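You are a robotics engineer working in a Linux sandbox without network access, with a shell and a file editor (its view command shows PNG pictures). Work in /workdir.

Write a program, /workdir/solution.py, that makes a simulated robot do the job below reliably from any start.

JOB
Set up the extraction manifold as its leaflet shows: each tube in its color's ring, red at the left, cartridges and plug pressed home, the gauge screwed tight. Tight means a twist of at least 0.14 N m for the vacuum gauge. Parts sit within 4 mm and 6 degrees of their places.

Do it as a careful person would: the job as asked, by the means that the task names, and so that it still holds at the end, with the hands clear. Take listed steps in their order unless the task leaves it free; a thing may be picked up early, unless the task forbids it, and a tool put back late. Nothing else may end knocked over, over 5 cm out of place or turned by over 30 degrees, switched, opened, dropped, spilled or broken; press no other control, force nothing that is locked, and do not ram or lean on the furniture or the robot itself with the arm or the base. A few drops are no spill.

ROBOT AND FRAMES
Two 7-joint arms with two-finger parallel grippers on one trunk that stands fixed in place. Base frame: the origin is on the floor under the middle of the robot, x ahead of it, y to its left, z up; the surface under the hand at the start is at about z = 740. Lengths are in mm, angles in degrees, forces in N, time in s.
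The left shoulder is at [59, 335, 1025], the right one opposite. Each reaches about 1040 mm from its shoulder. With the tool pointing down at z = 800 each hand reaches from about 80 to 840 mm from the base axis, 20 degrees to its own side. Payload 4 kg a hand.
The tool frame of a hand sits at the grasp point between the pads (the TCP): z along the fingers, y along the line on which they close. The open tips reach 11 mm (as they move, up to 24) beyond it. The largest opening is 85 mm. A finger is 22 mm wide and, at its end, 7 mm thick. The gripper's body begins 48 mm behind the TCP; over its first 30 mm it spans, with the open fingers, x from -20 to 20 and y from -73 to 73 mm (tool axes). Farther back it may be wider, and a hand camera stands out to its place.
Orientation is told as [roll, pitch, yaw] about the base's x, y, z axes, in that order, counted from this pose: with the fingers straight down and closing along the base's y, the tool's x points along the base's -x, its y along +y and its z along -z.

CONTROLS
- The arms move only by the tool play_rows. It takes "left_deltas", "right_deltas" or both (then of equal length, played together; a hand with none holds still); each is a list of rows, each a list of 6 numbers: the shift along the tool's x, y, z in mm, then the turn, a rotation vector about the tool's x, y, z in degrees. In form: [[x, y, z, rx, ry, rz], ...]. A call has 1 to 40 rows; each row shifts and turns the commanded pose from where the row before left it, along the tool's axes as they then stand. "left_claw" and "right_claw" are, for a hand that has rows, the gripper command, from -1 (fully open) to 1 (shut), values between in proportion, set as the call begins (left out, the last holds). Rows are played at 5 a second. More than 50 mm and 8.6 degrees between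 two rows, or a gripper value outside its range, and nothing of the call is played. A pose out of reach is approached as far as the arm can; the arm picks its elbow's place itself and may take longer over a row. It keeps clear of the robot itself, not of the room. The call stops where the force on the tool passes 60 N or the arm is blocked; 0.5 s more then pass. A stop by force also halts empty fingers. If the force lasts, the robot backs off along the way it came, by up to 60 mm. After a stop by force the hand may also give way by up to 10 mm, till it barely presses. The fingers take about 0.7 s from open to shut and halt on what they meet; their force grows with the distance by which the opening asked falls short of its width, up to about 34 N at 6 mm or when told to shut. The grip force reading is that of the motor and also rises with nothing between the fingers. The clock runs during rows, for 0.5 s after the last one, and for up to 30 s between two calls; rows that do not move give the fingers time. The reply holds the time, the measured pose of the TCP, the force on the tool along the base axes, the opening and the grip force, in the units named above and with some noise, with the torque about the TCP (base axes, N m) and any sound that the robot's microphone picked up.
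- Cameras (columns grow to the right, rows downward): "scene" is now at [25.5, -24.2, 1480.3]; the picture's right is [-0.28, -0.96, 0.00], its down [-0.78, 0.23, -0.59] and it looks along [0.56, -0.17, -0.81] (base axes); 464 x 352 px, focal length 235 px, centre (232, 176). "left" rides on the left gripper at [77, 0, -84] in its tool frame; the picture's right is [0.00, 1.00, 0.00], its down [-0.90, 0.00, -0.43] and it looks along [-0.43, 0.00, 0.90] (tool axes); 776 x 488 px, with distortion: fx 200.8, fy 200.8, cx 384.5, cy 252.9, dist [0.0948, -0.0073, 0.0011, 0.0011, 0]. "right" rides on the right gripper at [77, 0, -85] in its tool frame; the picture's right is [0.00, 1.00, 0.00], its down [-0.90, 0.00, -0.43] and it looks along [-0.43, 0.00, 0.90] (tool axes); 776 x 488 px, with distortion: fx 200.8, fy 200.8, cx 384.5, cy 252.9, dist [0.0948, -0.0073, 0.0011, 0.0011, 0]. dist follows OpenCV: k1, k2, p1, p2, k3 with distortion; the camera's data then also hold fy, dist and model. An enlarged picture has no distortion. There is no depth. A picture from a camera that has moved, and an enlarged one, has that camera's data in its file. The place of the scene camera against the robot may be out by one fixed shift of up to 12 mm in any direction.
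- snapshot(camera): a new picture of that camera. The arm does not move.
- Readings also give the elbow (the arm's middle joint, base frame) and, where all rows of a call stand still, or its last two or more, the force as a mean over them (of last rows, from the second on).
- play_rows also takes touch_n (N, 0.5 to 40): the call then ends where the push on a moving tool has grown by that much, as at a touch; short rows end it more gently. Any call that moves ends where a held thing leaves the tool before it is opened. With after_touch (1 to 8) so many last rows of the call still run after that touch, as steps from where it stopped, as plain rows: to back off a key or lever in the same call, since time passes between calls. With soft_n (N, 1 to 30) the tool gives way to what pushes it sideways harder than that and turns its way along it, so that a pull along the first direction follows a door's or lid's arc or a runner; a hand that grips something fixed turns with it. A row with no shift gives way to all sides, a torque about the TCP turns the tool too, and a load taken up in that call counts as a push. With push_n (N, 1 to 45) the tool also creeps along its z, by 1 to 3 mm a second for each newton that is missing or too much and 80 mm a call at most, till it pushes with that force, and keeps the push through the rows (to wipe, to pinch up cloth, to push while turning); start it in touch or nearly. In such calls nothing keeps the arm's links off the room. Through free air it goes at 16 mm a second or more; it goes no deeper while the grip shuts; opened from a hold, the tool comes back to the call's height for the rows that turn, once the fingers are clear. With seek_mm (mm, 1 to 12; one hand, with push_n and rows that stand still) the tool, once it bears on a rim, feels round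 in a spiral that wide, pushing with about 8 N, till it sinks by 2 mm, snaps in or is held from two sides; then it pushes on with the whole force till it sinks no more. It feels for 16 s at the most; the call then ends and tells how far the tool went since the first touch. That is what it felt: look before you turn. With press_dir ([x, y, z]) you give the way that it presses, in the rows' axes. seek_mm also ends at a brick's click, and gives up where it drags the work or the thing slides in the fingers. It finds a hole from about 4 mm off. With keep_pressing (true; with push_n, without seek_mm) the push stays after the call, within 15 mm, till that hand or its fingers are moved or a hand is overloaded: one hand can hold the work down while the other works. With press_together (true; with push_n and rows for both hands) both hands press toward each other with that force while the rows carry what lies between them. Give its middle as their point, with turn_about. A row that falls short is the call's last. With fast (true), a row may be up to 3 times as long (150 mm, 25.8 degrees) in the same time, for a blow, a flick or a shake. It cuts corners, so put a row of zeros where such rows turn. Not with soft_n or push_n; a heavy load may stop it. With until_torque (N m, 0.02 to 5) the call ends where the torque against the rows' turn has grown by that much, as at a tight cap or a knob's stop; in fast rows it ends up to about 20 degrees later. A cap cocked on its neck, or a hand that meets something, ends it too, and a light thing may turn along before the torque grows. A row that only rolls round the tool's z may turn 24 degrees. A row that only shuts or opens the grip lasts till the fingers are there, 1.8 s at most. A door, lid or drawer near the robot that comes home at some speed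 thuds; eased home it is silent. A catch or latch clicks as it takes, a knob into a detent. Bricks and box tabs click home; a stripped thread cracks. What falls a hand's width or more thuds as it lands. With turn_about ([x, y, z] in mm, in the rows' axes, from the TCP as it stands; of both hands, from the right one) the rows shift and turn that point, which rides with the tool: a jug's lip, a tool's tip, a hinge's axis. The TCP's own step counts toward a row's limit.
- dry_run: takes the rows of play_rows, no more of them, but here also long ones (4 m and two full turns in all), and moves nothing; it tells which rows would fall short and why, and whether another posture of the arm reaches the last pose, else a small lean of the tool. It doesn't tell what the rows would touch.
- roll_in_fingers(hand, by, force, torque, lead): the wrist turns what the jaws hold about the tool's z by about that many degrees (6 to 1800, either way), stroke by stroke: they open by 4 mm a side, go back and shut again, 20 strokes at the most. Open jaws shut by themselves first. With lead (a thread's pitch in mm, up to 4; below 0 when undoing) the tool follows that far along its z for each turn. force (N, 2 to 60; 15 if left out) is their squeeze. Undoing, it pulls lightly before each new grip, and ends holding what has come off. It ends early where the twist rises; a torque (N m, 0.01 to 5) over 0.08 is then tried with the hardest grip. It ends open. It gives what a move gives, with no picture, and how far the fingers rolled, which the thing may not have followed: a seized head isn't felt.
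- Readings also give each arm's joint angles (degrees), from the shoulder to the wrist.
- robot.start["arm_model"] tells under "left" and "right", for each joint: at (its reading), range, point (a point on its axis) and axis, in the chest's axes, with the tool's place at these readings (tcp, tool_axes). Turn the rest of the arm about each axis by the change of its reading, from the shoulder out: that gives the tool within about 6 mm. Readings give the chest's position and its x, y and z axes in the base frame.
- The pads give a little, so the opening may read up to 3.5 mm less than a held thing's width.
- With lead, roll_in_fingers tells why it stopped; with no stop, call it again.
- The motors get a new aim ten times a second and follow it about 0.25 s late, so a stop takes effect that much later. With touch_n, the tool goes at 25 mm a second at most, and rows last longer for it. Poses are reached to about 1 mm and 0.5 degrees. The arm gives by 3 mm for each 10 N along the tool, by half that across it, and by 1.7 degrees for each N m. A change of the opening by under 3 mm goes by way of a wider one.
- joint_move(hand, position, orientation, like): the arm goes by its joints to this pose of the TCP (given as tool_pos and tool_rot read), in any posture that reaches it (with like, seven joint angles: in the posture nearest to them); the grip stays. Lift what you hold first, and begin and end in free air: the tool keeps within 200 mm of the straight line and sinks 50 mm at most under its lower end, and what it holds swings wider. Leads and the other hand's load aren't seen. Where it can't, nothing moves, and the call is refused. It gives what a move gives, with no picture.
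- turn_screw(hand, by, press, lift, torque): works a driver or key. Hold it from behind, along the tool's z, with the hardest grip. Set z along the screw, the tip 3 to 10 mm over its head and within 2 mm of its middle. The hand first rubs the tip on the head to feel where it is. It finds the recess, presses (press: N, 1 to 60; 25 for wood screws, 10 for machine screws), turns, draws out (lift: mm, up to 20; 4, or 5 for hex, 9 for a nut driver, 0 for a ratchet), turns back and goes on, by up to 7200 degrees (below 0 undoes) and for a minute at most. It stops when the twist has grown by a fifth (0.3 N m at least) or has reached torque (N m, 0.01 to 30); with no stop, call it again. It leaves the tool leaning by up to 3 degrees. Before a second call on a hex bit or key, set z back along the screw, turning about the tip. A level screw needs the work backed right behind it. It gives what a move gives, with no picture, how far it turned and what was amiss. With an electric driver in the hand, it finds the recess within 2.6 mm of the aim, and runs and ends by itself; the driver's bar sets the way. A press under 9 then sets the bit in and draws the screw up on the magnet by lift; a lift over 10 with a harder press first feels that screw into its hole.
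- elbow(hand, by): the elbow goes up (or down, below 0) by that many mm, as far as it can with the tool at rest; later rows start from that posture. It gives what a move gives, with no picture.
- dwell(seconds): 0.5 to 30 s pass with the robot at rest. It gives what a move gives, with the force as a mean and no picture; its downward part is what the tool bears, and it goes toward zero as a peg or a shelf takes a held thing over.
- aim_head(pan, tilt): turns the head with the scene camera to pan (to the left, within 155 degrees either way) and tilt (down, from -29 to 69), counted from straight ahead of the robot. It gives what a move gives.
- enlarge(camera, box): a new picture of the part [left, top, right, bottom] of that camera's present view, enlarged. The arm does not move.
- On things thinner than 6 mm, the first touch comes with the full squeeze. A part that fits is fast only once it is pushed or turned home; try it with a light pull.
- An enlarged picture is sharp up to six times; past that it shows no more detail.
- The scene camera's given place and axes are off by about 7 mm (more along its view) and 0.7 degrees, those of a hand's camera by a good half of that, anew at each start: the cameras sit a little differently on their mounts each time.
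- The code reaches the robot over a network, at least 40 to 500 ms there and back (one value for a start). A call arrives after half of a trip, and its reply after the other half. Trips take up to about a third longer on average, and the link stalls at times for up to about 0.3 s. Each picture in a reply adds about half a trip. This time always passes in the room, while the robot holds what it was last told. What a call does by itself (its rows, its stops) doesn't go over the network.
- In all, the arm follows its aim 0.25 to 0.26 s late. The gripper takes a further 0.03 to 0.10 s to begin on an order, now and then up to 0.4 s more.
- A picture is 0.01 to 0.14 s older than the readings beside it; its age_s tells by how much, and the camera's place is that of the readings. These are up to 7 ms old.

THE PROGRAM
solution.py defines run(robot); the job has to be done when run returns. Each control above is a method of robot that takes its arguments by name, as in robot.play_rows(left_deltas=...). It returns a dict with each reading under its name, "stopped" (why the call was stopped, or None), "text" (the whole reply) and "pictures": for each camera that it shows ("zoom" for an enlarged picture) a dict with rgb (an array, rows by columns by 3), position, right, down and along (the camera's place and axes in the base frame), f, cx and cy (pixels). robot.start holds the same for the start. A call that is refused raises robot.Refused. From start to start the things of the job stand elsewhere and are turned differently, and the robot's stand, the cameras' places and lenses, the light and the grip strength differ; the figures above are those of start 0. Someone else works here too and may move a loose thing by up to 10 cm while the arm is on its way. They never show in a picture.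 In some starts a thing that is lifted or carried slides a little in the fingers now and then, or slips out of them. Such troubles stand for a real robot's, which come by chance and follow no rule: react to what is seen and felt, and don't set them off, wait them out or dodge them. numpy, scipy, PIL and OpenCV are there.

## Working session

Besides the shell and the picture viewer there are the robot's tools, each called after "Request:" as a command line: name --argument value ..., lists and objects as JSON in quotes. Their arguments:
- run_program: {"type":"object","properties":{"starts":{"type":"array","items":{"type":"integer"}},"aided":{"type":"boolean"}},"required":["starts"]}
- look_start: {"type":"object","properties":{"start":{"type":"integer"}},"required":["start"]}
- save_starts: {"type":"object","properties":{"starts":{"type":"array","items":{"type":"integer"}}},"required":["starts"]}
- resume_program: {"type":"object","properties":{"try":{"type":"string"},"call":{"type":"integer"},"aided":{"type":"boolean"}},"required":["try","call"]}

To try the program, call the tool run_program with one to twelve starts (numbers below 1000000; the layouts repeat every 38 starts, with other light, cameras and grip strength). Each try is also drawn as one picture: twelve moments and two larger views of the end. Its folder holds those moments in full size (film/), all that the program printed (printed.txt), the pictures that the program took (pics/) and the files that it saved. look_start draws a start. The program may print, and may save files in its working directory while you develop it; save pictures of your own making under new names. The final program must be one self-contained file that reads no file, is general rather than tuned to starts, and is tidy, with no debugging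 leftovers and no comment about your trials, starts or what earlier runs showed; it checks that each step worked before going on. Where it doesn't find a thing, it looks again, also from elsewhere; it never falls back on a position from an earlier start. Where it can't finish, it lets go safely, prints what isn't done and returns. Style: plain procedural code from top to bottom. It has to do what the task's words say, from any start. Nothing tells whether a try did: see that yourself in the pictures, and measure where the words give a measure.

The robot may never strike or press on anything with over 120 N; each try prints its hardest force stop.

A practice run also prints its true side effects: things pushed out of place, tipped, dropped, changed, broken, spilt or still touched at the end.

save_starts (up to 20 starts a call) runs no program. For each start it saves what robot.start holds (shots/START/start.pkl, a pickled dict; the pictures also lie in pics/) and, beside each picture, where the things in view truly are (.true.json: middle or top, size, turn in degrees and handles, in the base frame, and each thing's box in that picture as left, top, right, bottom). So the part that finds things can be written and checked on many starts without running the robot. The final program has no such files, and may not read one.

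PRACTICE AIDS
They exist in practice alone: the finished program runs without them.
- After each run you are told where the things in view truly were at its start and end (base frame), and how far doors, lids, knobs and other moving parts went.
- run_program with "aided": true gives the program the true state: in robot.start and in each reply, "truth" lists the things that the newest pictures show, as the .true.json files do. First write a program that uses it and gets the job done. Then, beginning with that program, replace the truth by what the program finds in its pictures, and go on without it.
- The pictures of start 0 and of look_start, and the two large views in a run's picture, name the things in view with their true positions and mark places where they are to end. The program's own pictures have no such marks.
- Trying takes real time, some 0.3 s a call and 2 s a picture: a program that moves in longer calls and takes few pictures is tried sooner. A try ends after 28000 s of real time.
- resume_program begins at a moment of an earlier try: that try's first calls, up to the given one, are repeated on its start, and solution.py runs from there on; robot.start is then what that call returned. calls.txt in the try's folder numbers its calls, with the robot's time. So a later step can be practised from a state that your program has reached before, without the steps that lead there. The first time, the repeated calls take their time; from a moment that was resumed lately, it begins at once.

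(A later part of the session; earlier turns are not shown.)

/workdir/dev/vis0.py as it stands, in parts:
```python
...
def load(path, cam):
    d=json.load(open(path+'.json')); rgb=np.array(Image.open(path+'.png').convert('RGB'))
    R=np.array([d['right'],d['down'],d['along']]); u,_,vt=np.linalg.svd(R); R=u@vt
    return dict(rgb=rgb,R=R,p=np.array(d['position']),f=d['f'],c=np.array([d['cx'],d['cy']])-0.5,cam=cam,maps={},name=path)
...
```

Request:
run_program --starts '[3,6,8,12,15,17,22,26,27,30]'

```text
start 3: the program ran to its end; ended at 59 s after 18 calls; force stops 0; side effects: none; picture: runs/017_start3/film.png
truly, at the start (base frame, mm): glass manifold tank middle [558.0, -125.0, 788.0], turned 78.0 degrees; tube rack middle [624.0, -392.0, 780.0], turned -168.0 degrees; manifold lid middle [694.0, -159.0, 767.0], turned 87.0 degrees; red collection tube middle [655.0, 148.0, 782.0], turned -90.0 degrees; yellow collection tube middle [567.0, 148.0, 782.0], turned -90.0 degrees; green collection tube middle [699.0, 148.0, 782.0], turned -90.0 degrees; blue collection tube middle [611.0, 148.0, 782.0], turned -90.0 degrees; extraction cartridge middle [424.0, 30.0, 749.0], turned -134.0 degrees; extraction cartridge middle [613.0, 102.0, 782.0], turned -90.0 degrees; extraction cartridge middle [679.0, 45.0, 751.0], turned -171.0 degrees; extraction cartridge middle [701.0, 102.0, 782.0], turned -90.0 degrees; vacuum gauge middle [817.0, 163.0, 758.0], turned -164.0 degrees; vent plug middle [720.0, 65.0, 754.0], turned 38.0 degrees; parts holder middle [659.0, 124.0, 756.0], turned -90.0 degrees
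truly, at the end (base frame, mm): glass manifold tank middle [558.0, -125.0, 788.0], turned 78.0 degrees; tube rack middle [624.0, -392.0, 780.0], turned -168.0 degrees; manifold lid middle [694.0, -159.0, 767.0], turned 87.0 degrees; red collection tube middle [655.0, 148.0, 782.0], turned -90.0 degrees; yellow collection tube middle [567.0, 148.0, 782.0], turned -90.0 degrees; green collection tube middle [699.0, 148.0, 782.0], turned -90.0 degrees; blue collection tube middle [611.0, 148.0, 782.0], turned -90.0 degrees; extraction cartridge middle [424.0, 30.0, 749.0], turned -134.0 degrees; extraction cartridge middle [613.0, 102.0, 782.0], turned -90.0 degrees; extraction cartridge middle [679.0, 45.0, 751.0], turned -171.0 degrees; extraction cartridge middle [701.0, 102.0, 782.0], turned -90.0 degrees; vacuum gauge middle [817.0, 163.0, 758.0], turned -164.0 degrees; vent plug middle [720.0, 65.0, 754.0], turned 38.0 degrees; parts holder middle [659.0, 124.0, 756.0], turned -90.0 degrees; pump head cover middle [625.0, -680.0, 838.0], turned -90.0 degrees; rotor spider middle [619.0, -680.0, 833.0], turned -90.0 degrees

start 6: the program ran to its end; ended at 53 s after 18 calls; force stops 0; side effects: none; picture: runs/017_start6/film.png
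truly, at the start (base frame, mm): glass manifold tank middle [575.0, -123.0, 788.0], turned -71.0 degrees; tube rack middle [621.0, -372.0, 780.0], turned 49.0 degrees; manifold lid middle [737.0, -123.0, 767.0], turned -85.0 degrees; red collection tube middle [655.0, 148.0, 782.0], turned -90.0 degrees; yellow collection tube middle [567.0, 148.0, 782.0], turned -90.0 degrees; green collection tube middle [699.0, 148.0, 782.0], turned -90.0 degrees; blue collection tube middle [611.0, 148.0, 782.0], turned -90.0 degrees; extraction cartridge middle [426.0, -1.0, 749.0], turned -83.0 degrees; extraction cartridge middle [633.0, 133.0, 753.0], turned 1.0 degrees; extraction cartridge middle [716.0, 25.0, 749.0], turned -100.0 degrees; extraction cartridge middle [701.0, 102.0, 782.0], turned -90.0 degrees; vacuum gauge middle [748.0, 204.0, 758.0], turned -172.0 degrees; vent plug middle [791.0, 45.0, 754.0], turned -26.0 degrees; parts holder middle [659.0, 124.0, 756.0], turned -90.0 degrees
truly, at the end (base frame, mm): glass manifold tank middle [575.0, -123.0, 788.0], turned -71.0 degrees; tube rack middle [621.0, -372.0, 780.0], turned 49.0 degrees; manifold lid middle [737.0, -123.0, 767.0], turned -85.0 degrees; red collection tube middle [655.0, 148.0, 782.0], turned -90.0 degrees; yellow collection tube middle [567.0, 148.0, 782.0], turned -90.0 degrees; green collection tube middle [699.0, 148.0, 782.0], turned -90.0 degrees; blue collection tube middle [611.0, 148.0, 782.0], turned -90.0 degrees; extraction cartridge middle [426.0, -1.0, 749.0], turned -83.0 degrees; extraction cartridge middle [633.0, 133.0, 753.0], turned 1.0 degrees; extraction cartridge middle [716.0, 25.0, 749.0], turned -100.0 degrees; extraction cartridge middle [701.0, 102.0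, 782.0], turned -90.0 degrees; vacuum gauge middle [748.0, 204.0, 758.0], turned -172.0 degrees; vent plug middle [791.0, 45.0, 754.0], turned -26.0 degrees; parts holder middle [659.0, 124.0, 756.0], turned -90.0 degrees; cover nut middle [625.0, -622.0, 847.0], turned -90.0 degrees; pump head cover middle [625.0, -680.0, 838.0], turned -90.0 degrees

start 8: the program ran to its end; ended at 57 s after 18 calls; force stops 0; side effects: none; picture: runs/017_start8/film.png
truly, at the start (base frame, mm): glass manifold tank middle [489.0, -116.0, 788.0], turned -177.0 degrees; tube rack middle [614.0, -319.0, 780.0], turned 95.0 degrees; manifold lid middle [745.0, -108.0, 767.0], turned -90.0 degrees; red collection tube middle [655.0, 148.0, 782.0], turned -90.0 degrees; yellow collection tube middle [567.0, 148.0, 782.0], turned -90.0 degrees; green collection tube middle [699.0, 148.0, 782.0], turned -90.0 degrees; blue collection tube middle [611.0, 148.0, 782.0], turned -90.0 degrees; extraction cartridge middle [431.0, 46.0, 749.0], turned 31.0 degrees; extraction cartridge middle [587.0, 40.0, 749.0], turned 120.0 degrees; extraction cartridge middle [657.0, 102.0, 782.0], turned -90.0 degrees; extraction cartridge middle [682.0, 57.0, 749.0], turned 50.0 degrees; vacuum gauge middle [766.0, 204.0, 758.0], turned 32.0 degrees; vent plug middle [767.0, 79.0, 753.0], turned -36.0 degrees; parts holder middle [659.0, 124.0, 756.0], turned -90.0 degrees; manifold leaflet middle [910.0, -152.0, 873.0], turned -94.0 degrees
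truly, at the end (base frame, mm): glass manifold tank middle [489.0, -116.0, 788.0], turned -177.0 degrees; tube rack middle [614.0, -319.0, 780.0], turned 95.0 degrees; manifold lid middle [745.0, -108.0, 767.0], turned -90.0 degrees; red collection tube middle [655.0, 148.0, 782.0], turned -90.0 degrees; yellow collection tube middle [567.0, 148.0, 782.0], turned -90.0 degrees; green collection tube middle [699.0, 148.0, 782.0], turned -90.0 degrees; blue collection tube middle [611.0, 148.0, 782.0], turned -90.0 degrees; extraction cartridge middle [431.0, 46.0, 749.0], turned 31.0 degrees; extraction cartridge middle [587.0, 40.0, 749.0], turned 120.0 degrees; extraction cartridge middle [657.0, 102.0, 782.0], turned -90.0 degrees; extraction cartridge middle [682.0, 57.0, 749.0], turned 50.0 degrees; vacuum gauge middle [766.0, 204.0, 758.0], turned 32.0 degrees; vent plug middle [767.0, 79.0, 753.0], turned -36.0 degrees; parts holder middle [659.0, 124.0, 756.0], turned -90.0 degrees; pump head cover middle [625.0, -680.0, 838.0], turned -90.0 degrees; pump drive middle [625.0, -680.0, 795.0], turned -90.0 degrees

start 12: the program ran to its end; ended at 67 s after 18 calls; force stops 0; side effects: none; picture: runs/017_start12/film.png
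truly, at the start (base frame, mm): glass manifold tank middle [502.0, -195.0, 788.0], turned 133.0 degrees; tube rack middle [716.0, -192.0, 780.0], turned -70.0 degrees; manifold lid middle [674.0, 274.0, 767.0], turned 5.0 degrees; red collection tube middle [655.0, 148.0, 782.0], turned -90.0 degrees; yellow collection tube middle [567.0, 148.0, 782.0], turned -90.0 degrees; green collection tube middle [699.0, 148.0, 782.0], turned -90.0 degrees; blue collection tube middle [611.0, 148.0, 782.0], turned -90.0 degrees; extraction cartridge middle [548.0, 62.0, 749.0], turned 100.0 degrees; extraction cartridge middle [613.0, 102.0, 782.0], turned -90.0 degrees; extraction cartridge middle [610.0, -36.0, 749.0], turned 96.0 degrees; extraction cartridge middle [701.0, 102.0, 782.0], turned -90.0 degrees; vacuum gauge middle [823.0, 189.0, 758.0], turned 166.0 degrees; vent plug middle [786.0, 113.0, 754.0], turned 176.0 degrees; parts holder middle [659.0, 124.0, 756.0], turned -90.0 degrees
truly, at the end (base frame, mm): glass manifold tank middle [502.0, -195.0, 788.0], turned 133.0 degrees; tube rack middle [716.0, -192.0, 780.0], turned -70.0 degrees; manifold lid middle [674.0, 274.0, 767.0], turned 5.0 degrees; red collection tube middle [655.0, 148.0, 782.0], turned -90.0 degrees; yellow collection tube middle [567.0, 148.0, 782.0], turned -90.0 degrees; green collection tube middle [699.0, 148.0, 782.0], turned -90.0 degrees; blue collection tube middle [611.0, 148.0, 782.0], turned -90.0 degrees; extraction cartridge middle [548.0, 62.0, 749.0], turned 100.0 degrees; extraction cartridge middle [613.0, 102.0, 782.0], turned -90.0 degrees; extraction cartridge middle [610.0, -36.0, 749.0], turned 96.0 degrees; extraction cartridge middle [701.0, 102.0,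 782.0], turned -90.0 degrees; vacuum gauge middle [823.0, 189.0, 758.0], turned 166.0 degrees; vent plug middle [786.0, 113.0, 754.0], turned 176.0 degrees; parts holder middle [659.0, 124.0, 756.0], turned -90.0 degrees; cover nut middle [625.0, -622.0, 847.0], turned -90.0 degrees; pump head cover middle [625.0, -680.0, 838.0], turned -90.0 degrees

start 15: the program ran to its end; ended at 66 s after 18 calls; force stops 0; side effects: none; picture: runs/017_start15/film.png
truly, at the start (base frame, mm): glass manifold tank middle [571.0, -68.0, 788.0], turned -87.0 degrees; tube rack middle [611.0, -337.0, 780.0], turned -11.0 degrees; manifold lid middle [722.0, -12.0, 767.0], turned 87.0 degrees; red collection tube middle [655.0, 198.0, 782.0], turned -90.0 degrees; yellow collection tube middle [567.0, 198.0, 782.0], turned -90.0 degrees; green collection tube middle [699.0, 198.0, 782.0], turned -90.0 degrees; blue collection tube middle [611.0, 198.0, 782.0], turned -90.0 degrees; extraction cartridge middle [406.0, 103.0, 749.0], turned -27.0 degrees; extraction cartridge middle [613.0, 151.0, 782.0], turned -90.0 degrees; extraction cartridge middle [657.0, 152.0, 782.0], turned -90.0 degrees; extraction cartridge middle [707.0, 101.0, 768.0], turned -24.0 degrees; vacuum gauge middle [751.0, 244.0, 758.0], turned -76.0 degrees; vent plug middle [754.0, 122.0, 754.0], turned -78.0 degrees; parts holder middle [659.0, 174.0, 756.0], turned -90.0 degrees
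truly, at the end (base frame, mm): glass manifold tank middle [571.0, -68.0, 788.0], turned -87.0 degrees; tube rack middle [611.0, -337.0, 780.0], turned -11.0 degrees; manifold lid middle [722.0, -12.0, 767.0], turned 87.0 degrees; red collection tube middle [655.0, 198.0, 782.0], turned -90.0 degrees; yellow collection tube middle [567.0, 198.0, 782.0], turned -90.0 degrees; green collection tube middle [699.0, 198.0, 782.0], turned -90.0 degrees; blue collection tube middle [611.0, 198.0, 782.0], turned -90.0 degrees; extraction cartridge middle [406.0, 103.0, 749.0], turned -27.0 degrees; extraction cartridge middle [613.0, 151.0, 782.0], turned -90.0 degrees; extraction cartridge middle [657.0, 152.0, 782.0], turned -90.0 degrees; extraction cartridge middle [707.0, 101.0, 768.0], turned -24.0 degrees; vacuum gauge middle [751.0, 244.0, 758.0], turned -76.0 degrees; vent plug middle [754.0, 122.0, 754.0], turned -78.0 degrees; parts holder middle [659.0, 174.0, 756.0], turned -90.0 degrees; cover nut middle [625.0, -572.0, 847.0], turned -90.0 degrees; pump head cover middle [625.0, -630.0, 838.0], turned -90.0 degrees

start 17: the program ran to its end; ended at 57 s after 18 calls; force stops 0; side effects: none; picture: runs/017_start17/film.png
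truly, at the start (base frame, mm): glass manifold tank middle [468.0, -109.0, 788.0], turned -14.0 degrees; tube rack middle [466.0, -305.0, 780.0], turned 2.0 degrees; manifold lid middle [670.0, -114.0, 767.0], turned 92.0 degrees; red collection tube middle [605.0, 98.0, 782.0], turned -90.0 degrees; yellow collection tube middle [517.0, 98.0, 782.0], turned -90.0 degrees; green collection tube middle [649.0, 98.0, 782.0], turned -90.0 degrees; blue collection tube middle [561.0, 98.0, 782.0], turned -90.0 degrees; extraction cartridge middle [399.0, 16.0, 749.0], turned 111.0 degrees; extraction cartridge middle [563.0, 52.0, 782.0], turned -90.0 degrees; extraction cartridge middle [568.0, 0.0, 749.0], turned 152.0 degrees; extraction cartridge middle [656.0, 25.0, 752.0], turned -67.0 degrees; vacuum gauge middle [747.0, 101.0, 760.0], turned 89.0 degrees; vent plug middle [733.0, -1.0, 754.0], turned -67.0 degrees; parts holder middle [609.0, 74.0, 756.0], turned -90.0 degrees; manifold leaflet middle [874.0, -120.0, 873.0], turned -90.0 degrees
truly, at the end (base frame, mm): glass manifold tank middle [468.0, -109.0, 788.0], turned -14.0 degrees; tube rack middle [466.0, -305.0, 780.0], turned 2.0 degrees; manifold lid middle [670.0, -114.0, 767.0], turned 92.0 degrees; red collection tube middle [605.0, 98.0, 782.0], turned -90.0 degrees; yellow collection tube middle [517.0, 98.0, 782.0], turned -90.0 degrees; green collection tube middle [649.0, 98.0, 782.0], turned -90.0 degrees; blue collection tube middle [561.0, 98.0, 782.0], turned -90.0 degrees; extraction cartridge middle [399.0, 16.0, 749.0], turned 111.0 degrees; extraction cartridge middle [563.0, 52.0, 782.0], turned -90.0 degrees; extraction cartridge middle [568.0, 0.0, 749.0], turned 152.0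 degrees; extraction cartridge middle [656.0, 25.0, 752.0], turned -67.0 degrees; vacuum gauge middle [747.0, 101.0, 760.0], turned 89.0 degrees; vent plug middle [733.0, -1.0, 754.0], turned -67.0 degrees; parts holder middle [609.0, 74.0, 756.0], turned -90.0 degrees; pump head cover middle [575.0, -730.0, 838.0], turned -90.0 degrees; rotor spider middle [569.0, -730.0, 833.0], turned -90.0 degrees

start 22: the program ran to its end; ended at 58 s after 18 calls; force stops 0; side effects: none; picture: runs/017_start22/film.png
truly, at the start (base frame, mm): glass manifold tank middle [471.0, -206.0, 788.0], turned 10.0 degrees; tube rack middle [614.0, -528.0, 780.0], turned -43.0 degrees; manifold lid middle [712.0, -293.0, 767.0], turned 107.0 degrees; red collection tube middle [625.0, 23.0, 782.0], turned -84.0 degrees; yellow collection tube middle [538.0, 14.0, 782.0], turned -84.0 degrees; green collection tube middle [669.0, 27.0, 782.0], turned -84.0 degrees; blue collection tube middle [582.0, 18.0, 782.0], turned -84.0 degrees; extraction cartridge middle [488.0, -103.0, 749.0], turned -95.0 degrees; extraction cartridge middle [588.0, -28.0, 782.0], turned -84.0 degrees; extraction cartridge middle [678.0, -124.0, 749.0], turned 21.0 degrees; extraction cartridge middle [691.0, -32.0, 753.0], turned -35.0 degrees; vacuum gauge middle [719.0, 33.0, 770.0], turned -84.0 degrees; vent plug middle [741.0, -164.0, 754.0], turned 174.0 degrees; parts holder middle [632.0, -1.0, 756.0], turned -84.0 degrees
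truly, at the end (base frame, mm): glass manifold tank middle [471.0, -206.0, 788.0], turned 10.0 degrees; tube rack middle [614.0, -528.0, 780.0], turned -43.0 degrees; manifold lid middle [712.0, -293.0, 767.0], turned 107.0 degrees; red collection tube middle [625.0, 23.0, 782.0], turned -84.0 degrees; yellow collection tube middle [538.0, 14.0, 782.0], turned -84.0 degrees; green collection tube middle [669.0, 27.0, 782.0], turned -84.0 degrees; blue collection tube middle [582.0, 18.0, 782.0], turned -84.0 degrees; extraction cartridge middle [488.0, -103.0, 749.0], turned -95.0 degrees; extraction cartridge middle [588.0, -28.0, 782.0], turned -84.0 degrees; extraction cartridge middle [678.0, -124.0, 749.0], turned 21.0 degrees; extraction cartridge middle [691.0, -32.0, 753.0], turned -35.0 degrees; vacuum gauge middle [719.0, 33.0, 770.0], turned -84.0 degrees; vent plug middle [741.0, -164.0, 754.0], turned 174.0 degrees; parts holder middle [632.0, -1.0, 756.0], turned -84.0 degrees; blue t-shirt middle [518.0, 508.0, 784.0], its own corners (two of the hem, then the upper outer ends) [[612.0, 516.0, 744.0], [507.0, 488.0, 742.0], [598.0, 636.0, 752.0], [587.0, 448.0, 741.0]], the middle of its top edge [407.0, 540.0, 744.0], 12% lying open; pump head cover middle [625.0, -830.0, 838.0], turned -90.0 degrees

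start 26: the program ran to its end; ended at 62 s after 18 calls; force stops 0; side effects: none; picture: runs/017_start26/film.png
truly, at the start (base frame, mm): glass manifold tank middle [425.0, -149.0, 788.0], turned 15.0 degrees; tube rack middle [607.0, -361.0, 780.0], turned 82.0 degrees; manifold lid middle [691.0, -97.0, 767.0], turned -97.0 degrees; red collection tube middle [605.0, 148.0, 782.0], turned -90.0 degrees; yellow collection tube middle [517.0, 148.0, 782.0], turned -90.0 degrees; green collection tube middle [649.0, 148.0, 782.0], turned -90.0 degrees; blue collection tube middle [561.0, 148.0, 782.0], turned -90.0 degrees; extraction cartridge middle [425.0, 123.0, 749.0], turned 80.0 degrees; extraction cartridge middle [563.0, 102.0, 782.0], turned -90.0 degrees; extraction cartridge middle [478.0, 3.0, 749.0], turned -110.0 degrees; extraction cartridge middle [651.0, 102.0, 782.0], turned -90.0 degrees; vacuum gauge middle [713.0, 235.0, 758.0], turned -2.0 degrees; vent plug middle [665.0, 56.0, 754.0], turned 70.0 degrees; parts holder middle [609.0, 124.0, 756.0], turned -90.0 degrees
truly, at the end (base frame, mm): glass manifold tank middle [425.0, -149.0, 788.0], turned 15.0 degrees; tube rack middle [607.0, -361.0, 780.0], turned 82.0 degrees; manifold lid middle [691.0, -97.0, 767.0], turned -97.0 degrees; red collection tube middle [605.0, 148.0, 782.0], turned -90.0 degrees; yellow collection tube middle [517.0, 148.0, 782.0], turned -90.0 degrees; green collection tube middle [649.0, 148.0, 782.0], turned -90.0 degrees; blue collection tube middle [561.0, 148.0, 782.0], turned -90.0 degrees; extraction cartridge middle [425.0, 123.0, 749.0], turned 80.0 degrees; extraction cartridge middle [563.0, 102.0, 782.0], turned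 -90.0 degrees; extraction cartridge middle [478.0, 3.0, 749.0], turned -110.0 degrees; extraction cartridge middle [651.0, 102.0, 782.0], turned -90.0 degrees; vacuum gauge middle [713.0, 235.0, 758.0], turned -2.0 degrees; vent plug middle [665.0, 56.0, 754.0], turned 70.0 degrees; parts holder middle [609.0, 124.0, 756.0], turned -90.0 degrees; cover nut middle [575.0, -622.0, 847.0], turned -90.0 degrees; pump head cover middle [575.0, -680.0, 838.0], turned -90.0 degrees

start 27: the program ran to its end; ended at 56 s after 18 calls; force stops 0; side effects: none; picture: runs/017_start27/film.png
truly, at the start (base frame, mm): glass manifold tank middle [444.0, -112.0, 788.0], turned -162.0 degrees; tube rack middle [514.0, -374.0, 780.0], turned -70.0 degrees; manifold lid middle [665.0, -90.0, 767.0], turned -90.0 degrees; red collection tube middle [605.0, 148.0, 782.0], turned -90.0 degrees; yellow collection tube middle [517.0, 148.0, 782.0], turned -90.0 degrees; green collection tube middle [649.0, 148.0, 782.0], turned -90.0 degrees; blue collection tube middle [561.0, 148.0, 782.0], turned -90.0 degrees; extraction cartridge middle [414.0, 28.0, 749.0], turned -149.0 degrees; extraction cartridge middle [586.0, 97.0, 782.0], turned -122.0 degrees; extraction cartridge middle [619.0, 44.0, 749.0], turned -100.0 degrees; extraction cartridge middle [651.0, 102.0, 782.0], turned -90.0 degrees; vacuum gauge middle [705.0, 167.0, 763.0], turned -139.0 degrees; vent plug middle [735.0, 15.0, 754.0], turned 141.0 degrees; parts holder middle [609.0, 124.0, 756.0], turned -90.0 degrees; manifold leaflet middle [867.0, -187.0, 873.0], turned -88.0 degrees
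truly, at the end (base frame, mm): glass manifold tank middle [444.0, -112.0, 788.0], turned -162.0 degrees; tube rack middle [514.0, -374.0, 780.0], turned -70.0 degrees; manifold lid middle [665.0, -90.0, 767.0], turned -90.0 degrees; red collection tube middle [605.0, 148.0, 782.0], turned -90.0 degrees; yellow collection tube middle [517.0, 148.0, 782.0], turned -90.0 degrees; green collection tube middle [649.0, 148.0, 782.0], turned -90.0 degrees; blue collection tube middle [561.0, 148.0, 782.0], turned -90.0 degrees; extraction cartridge middle [414.0, 28.0, 749.0], turned -149.0 degrees; extraction cartridge middle [586.0, 97.0, 782.0], turned -122.0 degrees; extraction cartridge middle [619.0, 44.0, 749.0], turned -100.0 degrees; extraction cartridge middle [651.0, 102.0, 782.0], turned -90.0 degrees; vacuum gauge middle [705.0, 167.0, 763.0], turned -139.0 degrees; vent plug middle [735.0, 15.0, 754.0], turned 141.0 degrees; parts holder middle [609.0, 124.0, 756.0], turned -90.0 degrees; cover nut middle [575.0, -622.0, 847.0], turned -90.0 degrees; pump head cover middle [575.0, -680.0, 838.0], turned -90.0 degrees

start 30: the program ran to its end; ended at 58 s after 18 calls; force stops 0; side effects: none; picture: runs/017_start30/film.png
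truly, at the start (base frame, mm): glass manifold tank middle [424.0, -107.0, 788.0], turned -162.0 degrees; tube rack middle [616.0, -309.0, 780.0], turned -78.0 degrees; manifold lid middle [650.0, -70.0, 767.0], turned -91.0 degrees; red collection tube middle [620.0, 175.0, 782.0], turned -83.0 degrees; yellow collection tube middle [533.0, 165.0, 782.0], turned -83.0 degrees; green collection tube middle [664.0, 180.0, 782.0], turned -83.0 degrees; blue collection tube middle [577.0, 170.0, 782.0], turned -83.0 degrees; extraction cartridge middle [393.0, 52.0, 749.0], turned -167.0 degrees; extraction cartridge middle [505.0, 43.0, 749.0], turned 7.0 degrees; extraction cartridge middle [628.0, 130.0, 782.0], turned -83.0 degrees; extraction cartridge middle [672.0, 135.0, 782.0], turned -83.0 degrees; vacuum gauge middle [755.0, 220.0, 758.0], turned 17.0 degrees; vent plug middle [692.0, 149.0, 753.0], turned 67.0 degrees; parts holder middle [627.0, 152.0, 756.0], turned -83.0 degrees
truly, at the end (base frame, mm): glass manifold tank middle [424.0, -107.0, 788.0], turned -162.0 degrees; tube rack middle [616.0, -309.0, 780.0], turned -78.0 degrees; manifold lid middle [650.0, -70.0, 767.0], turned -91.0 degrees; red collection tube middle [620.0, 175.0, 782.0], turned -83.0 degrees; yellow collection tube middle [533.0, 165.0, 782.0], turned -83.0 degrees; green collection tube middle [664.0, 180.0, 782.0], turned -83.0 degrees; blue collection tube middle [577.0, 170.0, 782.0], turned -83.0 degrees; extraction cartridge middle [393.0, 52.0, 749.0], turned -167.0 degrees; extraction cartridge middle [505.0, 43.0, 749.0], turned 7.0 degrees; extraction cartridge middle [628.0, 130.0, 782.0], turned -83.0 degrees; extraction cartridge middle [672.0, 135.0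, 782.0], turned -83.0 degrees; vacuum gauge middle [755.0, 220.0, 758.0], turned 17.0 degrees; vent plug middle [692.0, 149.0, 753.0], turned 67.0 degrees; parts holder middle [627.0, 152.0, 756.0], turned -83.0 degrees; pump head cover middle [575.0, -680.0, 838.0], turned -90.0 degrees; rotor spider middle [569.0, -680.0, 833.0], turned -90.0 degrees
```

```bash
cd /workdir && mkdir -p data && for d in runs/017_start*; do s=${d##*start}; mkdir -p data/s$s; cp $d/pics/*_zoom.* data/s$s/; done; for r in 010 013 014 015 016; do mkdir -p data/x$r; cp runs/${r}_start7/pics/*_zoom.* data/x$r/ 2>/dev/null; done; ls data data/s3; grep -h REFUSED runs/017*/log.txt
```

```text
data:
s12
s15
s17
s22
s26
s27
s3
s30
s6
s8
x010
x013
x014
x015
x016

data/s3:
004_zoom.json
004_zoom.png
007_zoom.json
007_zoom.png
009_zoom.json
009_zoom.png
012_zoom.json
012_zoom.png
017_zoom.json
017_zoom.png
020_zoom.json
020_zoom.png
023_zoom.json
023_zoom.png
025_zoom.json
025_zoom.png
```

```bash
cd /workdir && cat > dev/crop.py <<'EOF'
import sys,glob,json,numpy as np,cv2
from PIL import Image
def crop(f,P,rad,size=250):
    d=json.load(open(f[:-4]+'.json')); R=np.array([d['right'],d['down'],d['along']]); q=R@(np.array(P,float)-d['position'])
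    u=q[:2]/q[2]*d['f']+[d['cx'],d['cy']]; r=rad*d['f']/q[2]
    return np.array(Image.open(f).convert('RGB').transform((size,size),Image.EXTENT,(u[0]-r,u[1]-r,u[0]+r,u[1]+r),Image.BICUBIC))
if __name__=='__main__':
    rows=[]
    L=[(6,(633,133,753),65),(15,(707,101,768),60),(30,(692,149,753),45),(17,(747,101,760),35),(26,(713,235,758),35),(27,(586,97,782),60),(22,(691,-32,753),60)]
    for k in (5,6,7):
        rows.append(np.hstack([crop(sorted(glob.glob('data/s%d/*.png'%s))[k],P,r) for s,P,r in L]))
    Image.fromarray(np.vstack(rows)).save('pics/a.png')
EOF
python dev/crop.py
```

```text
(no output)
```

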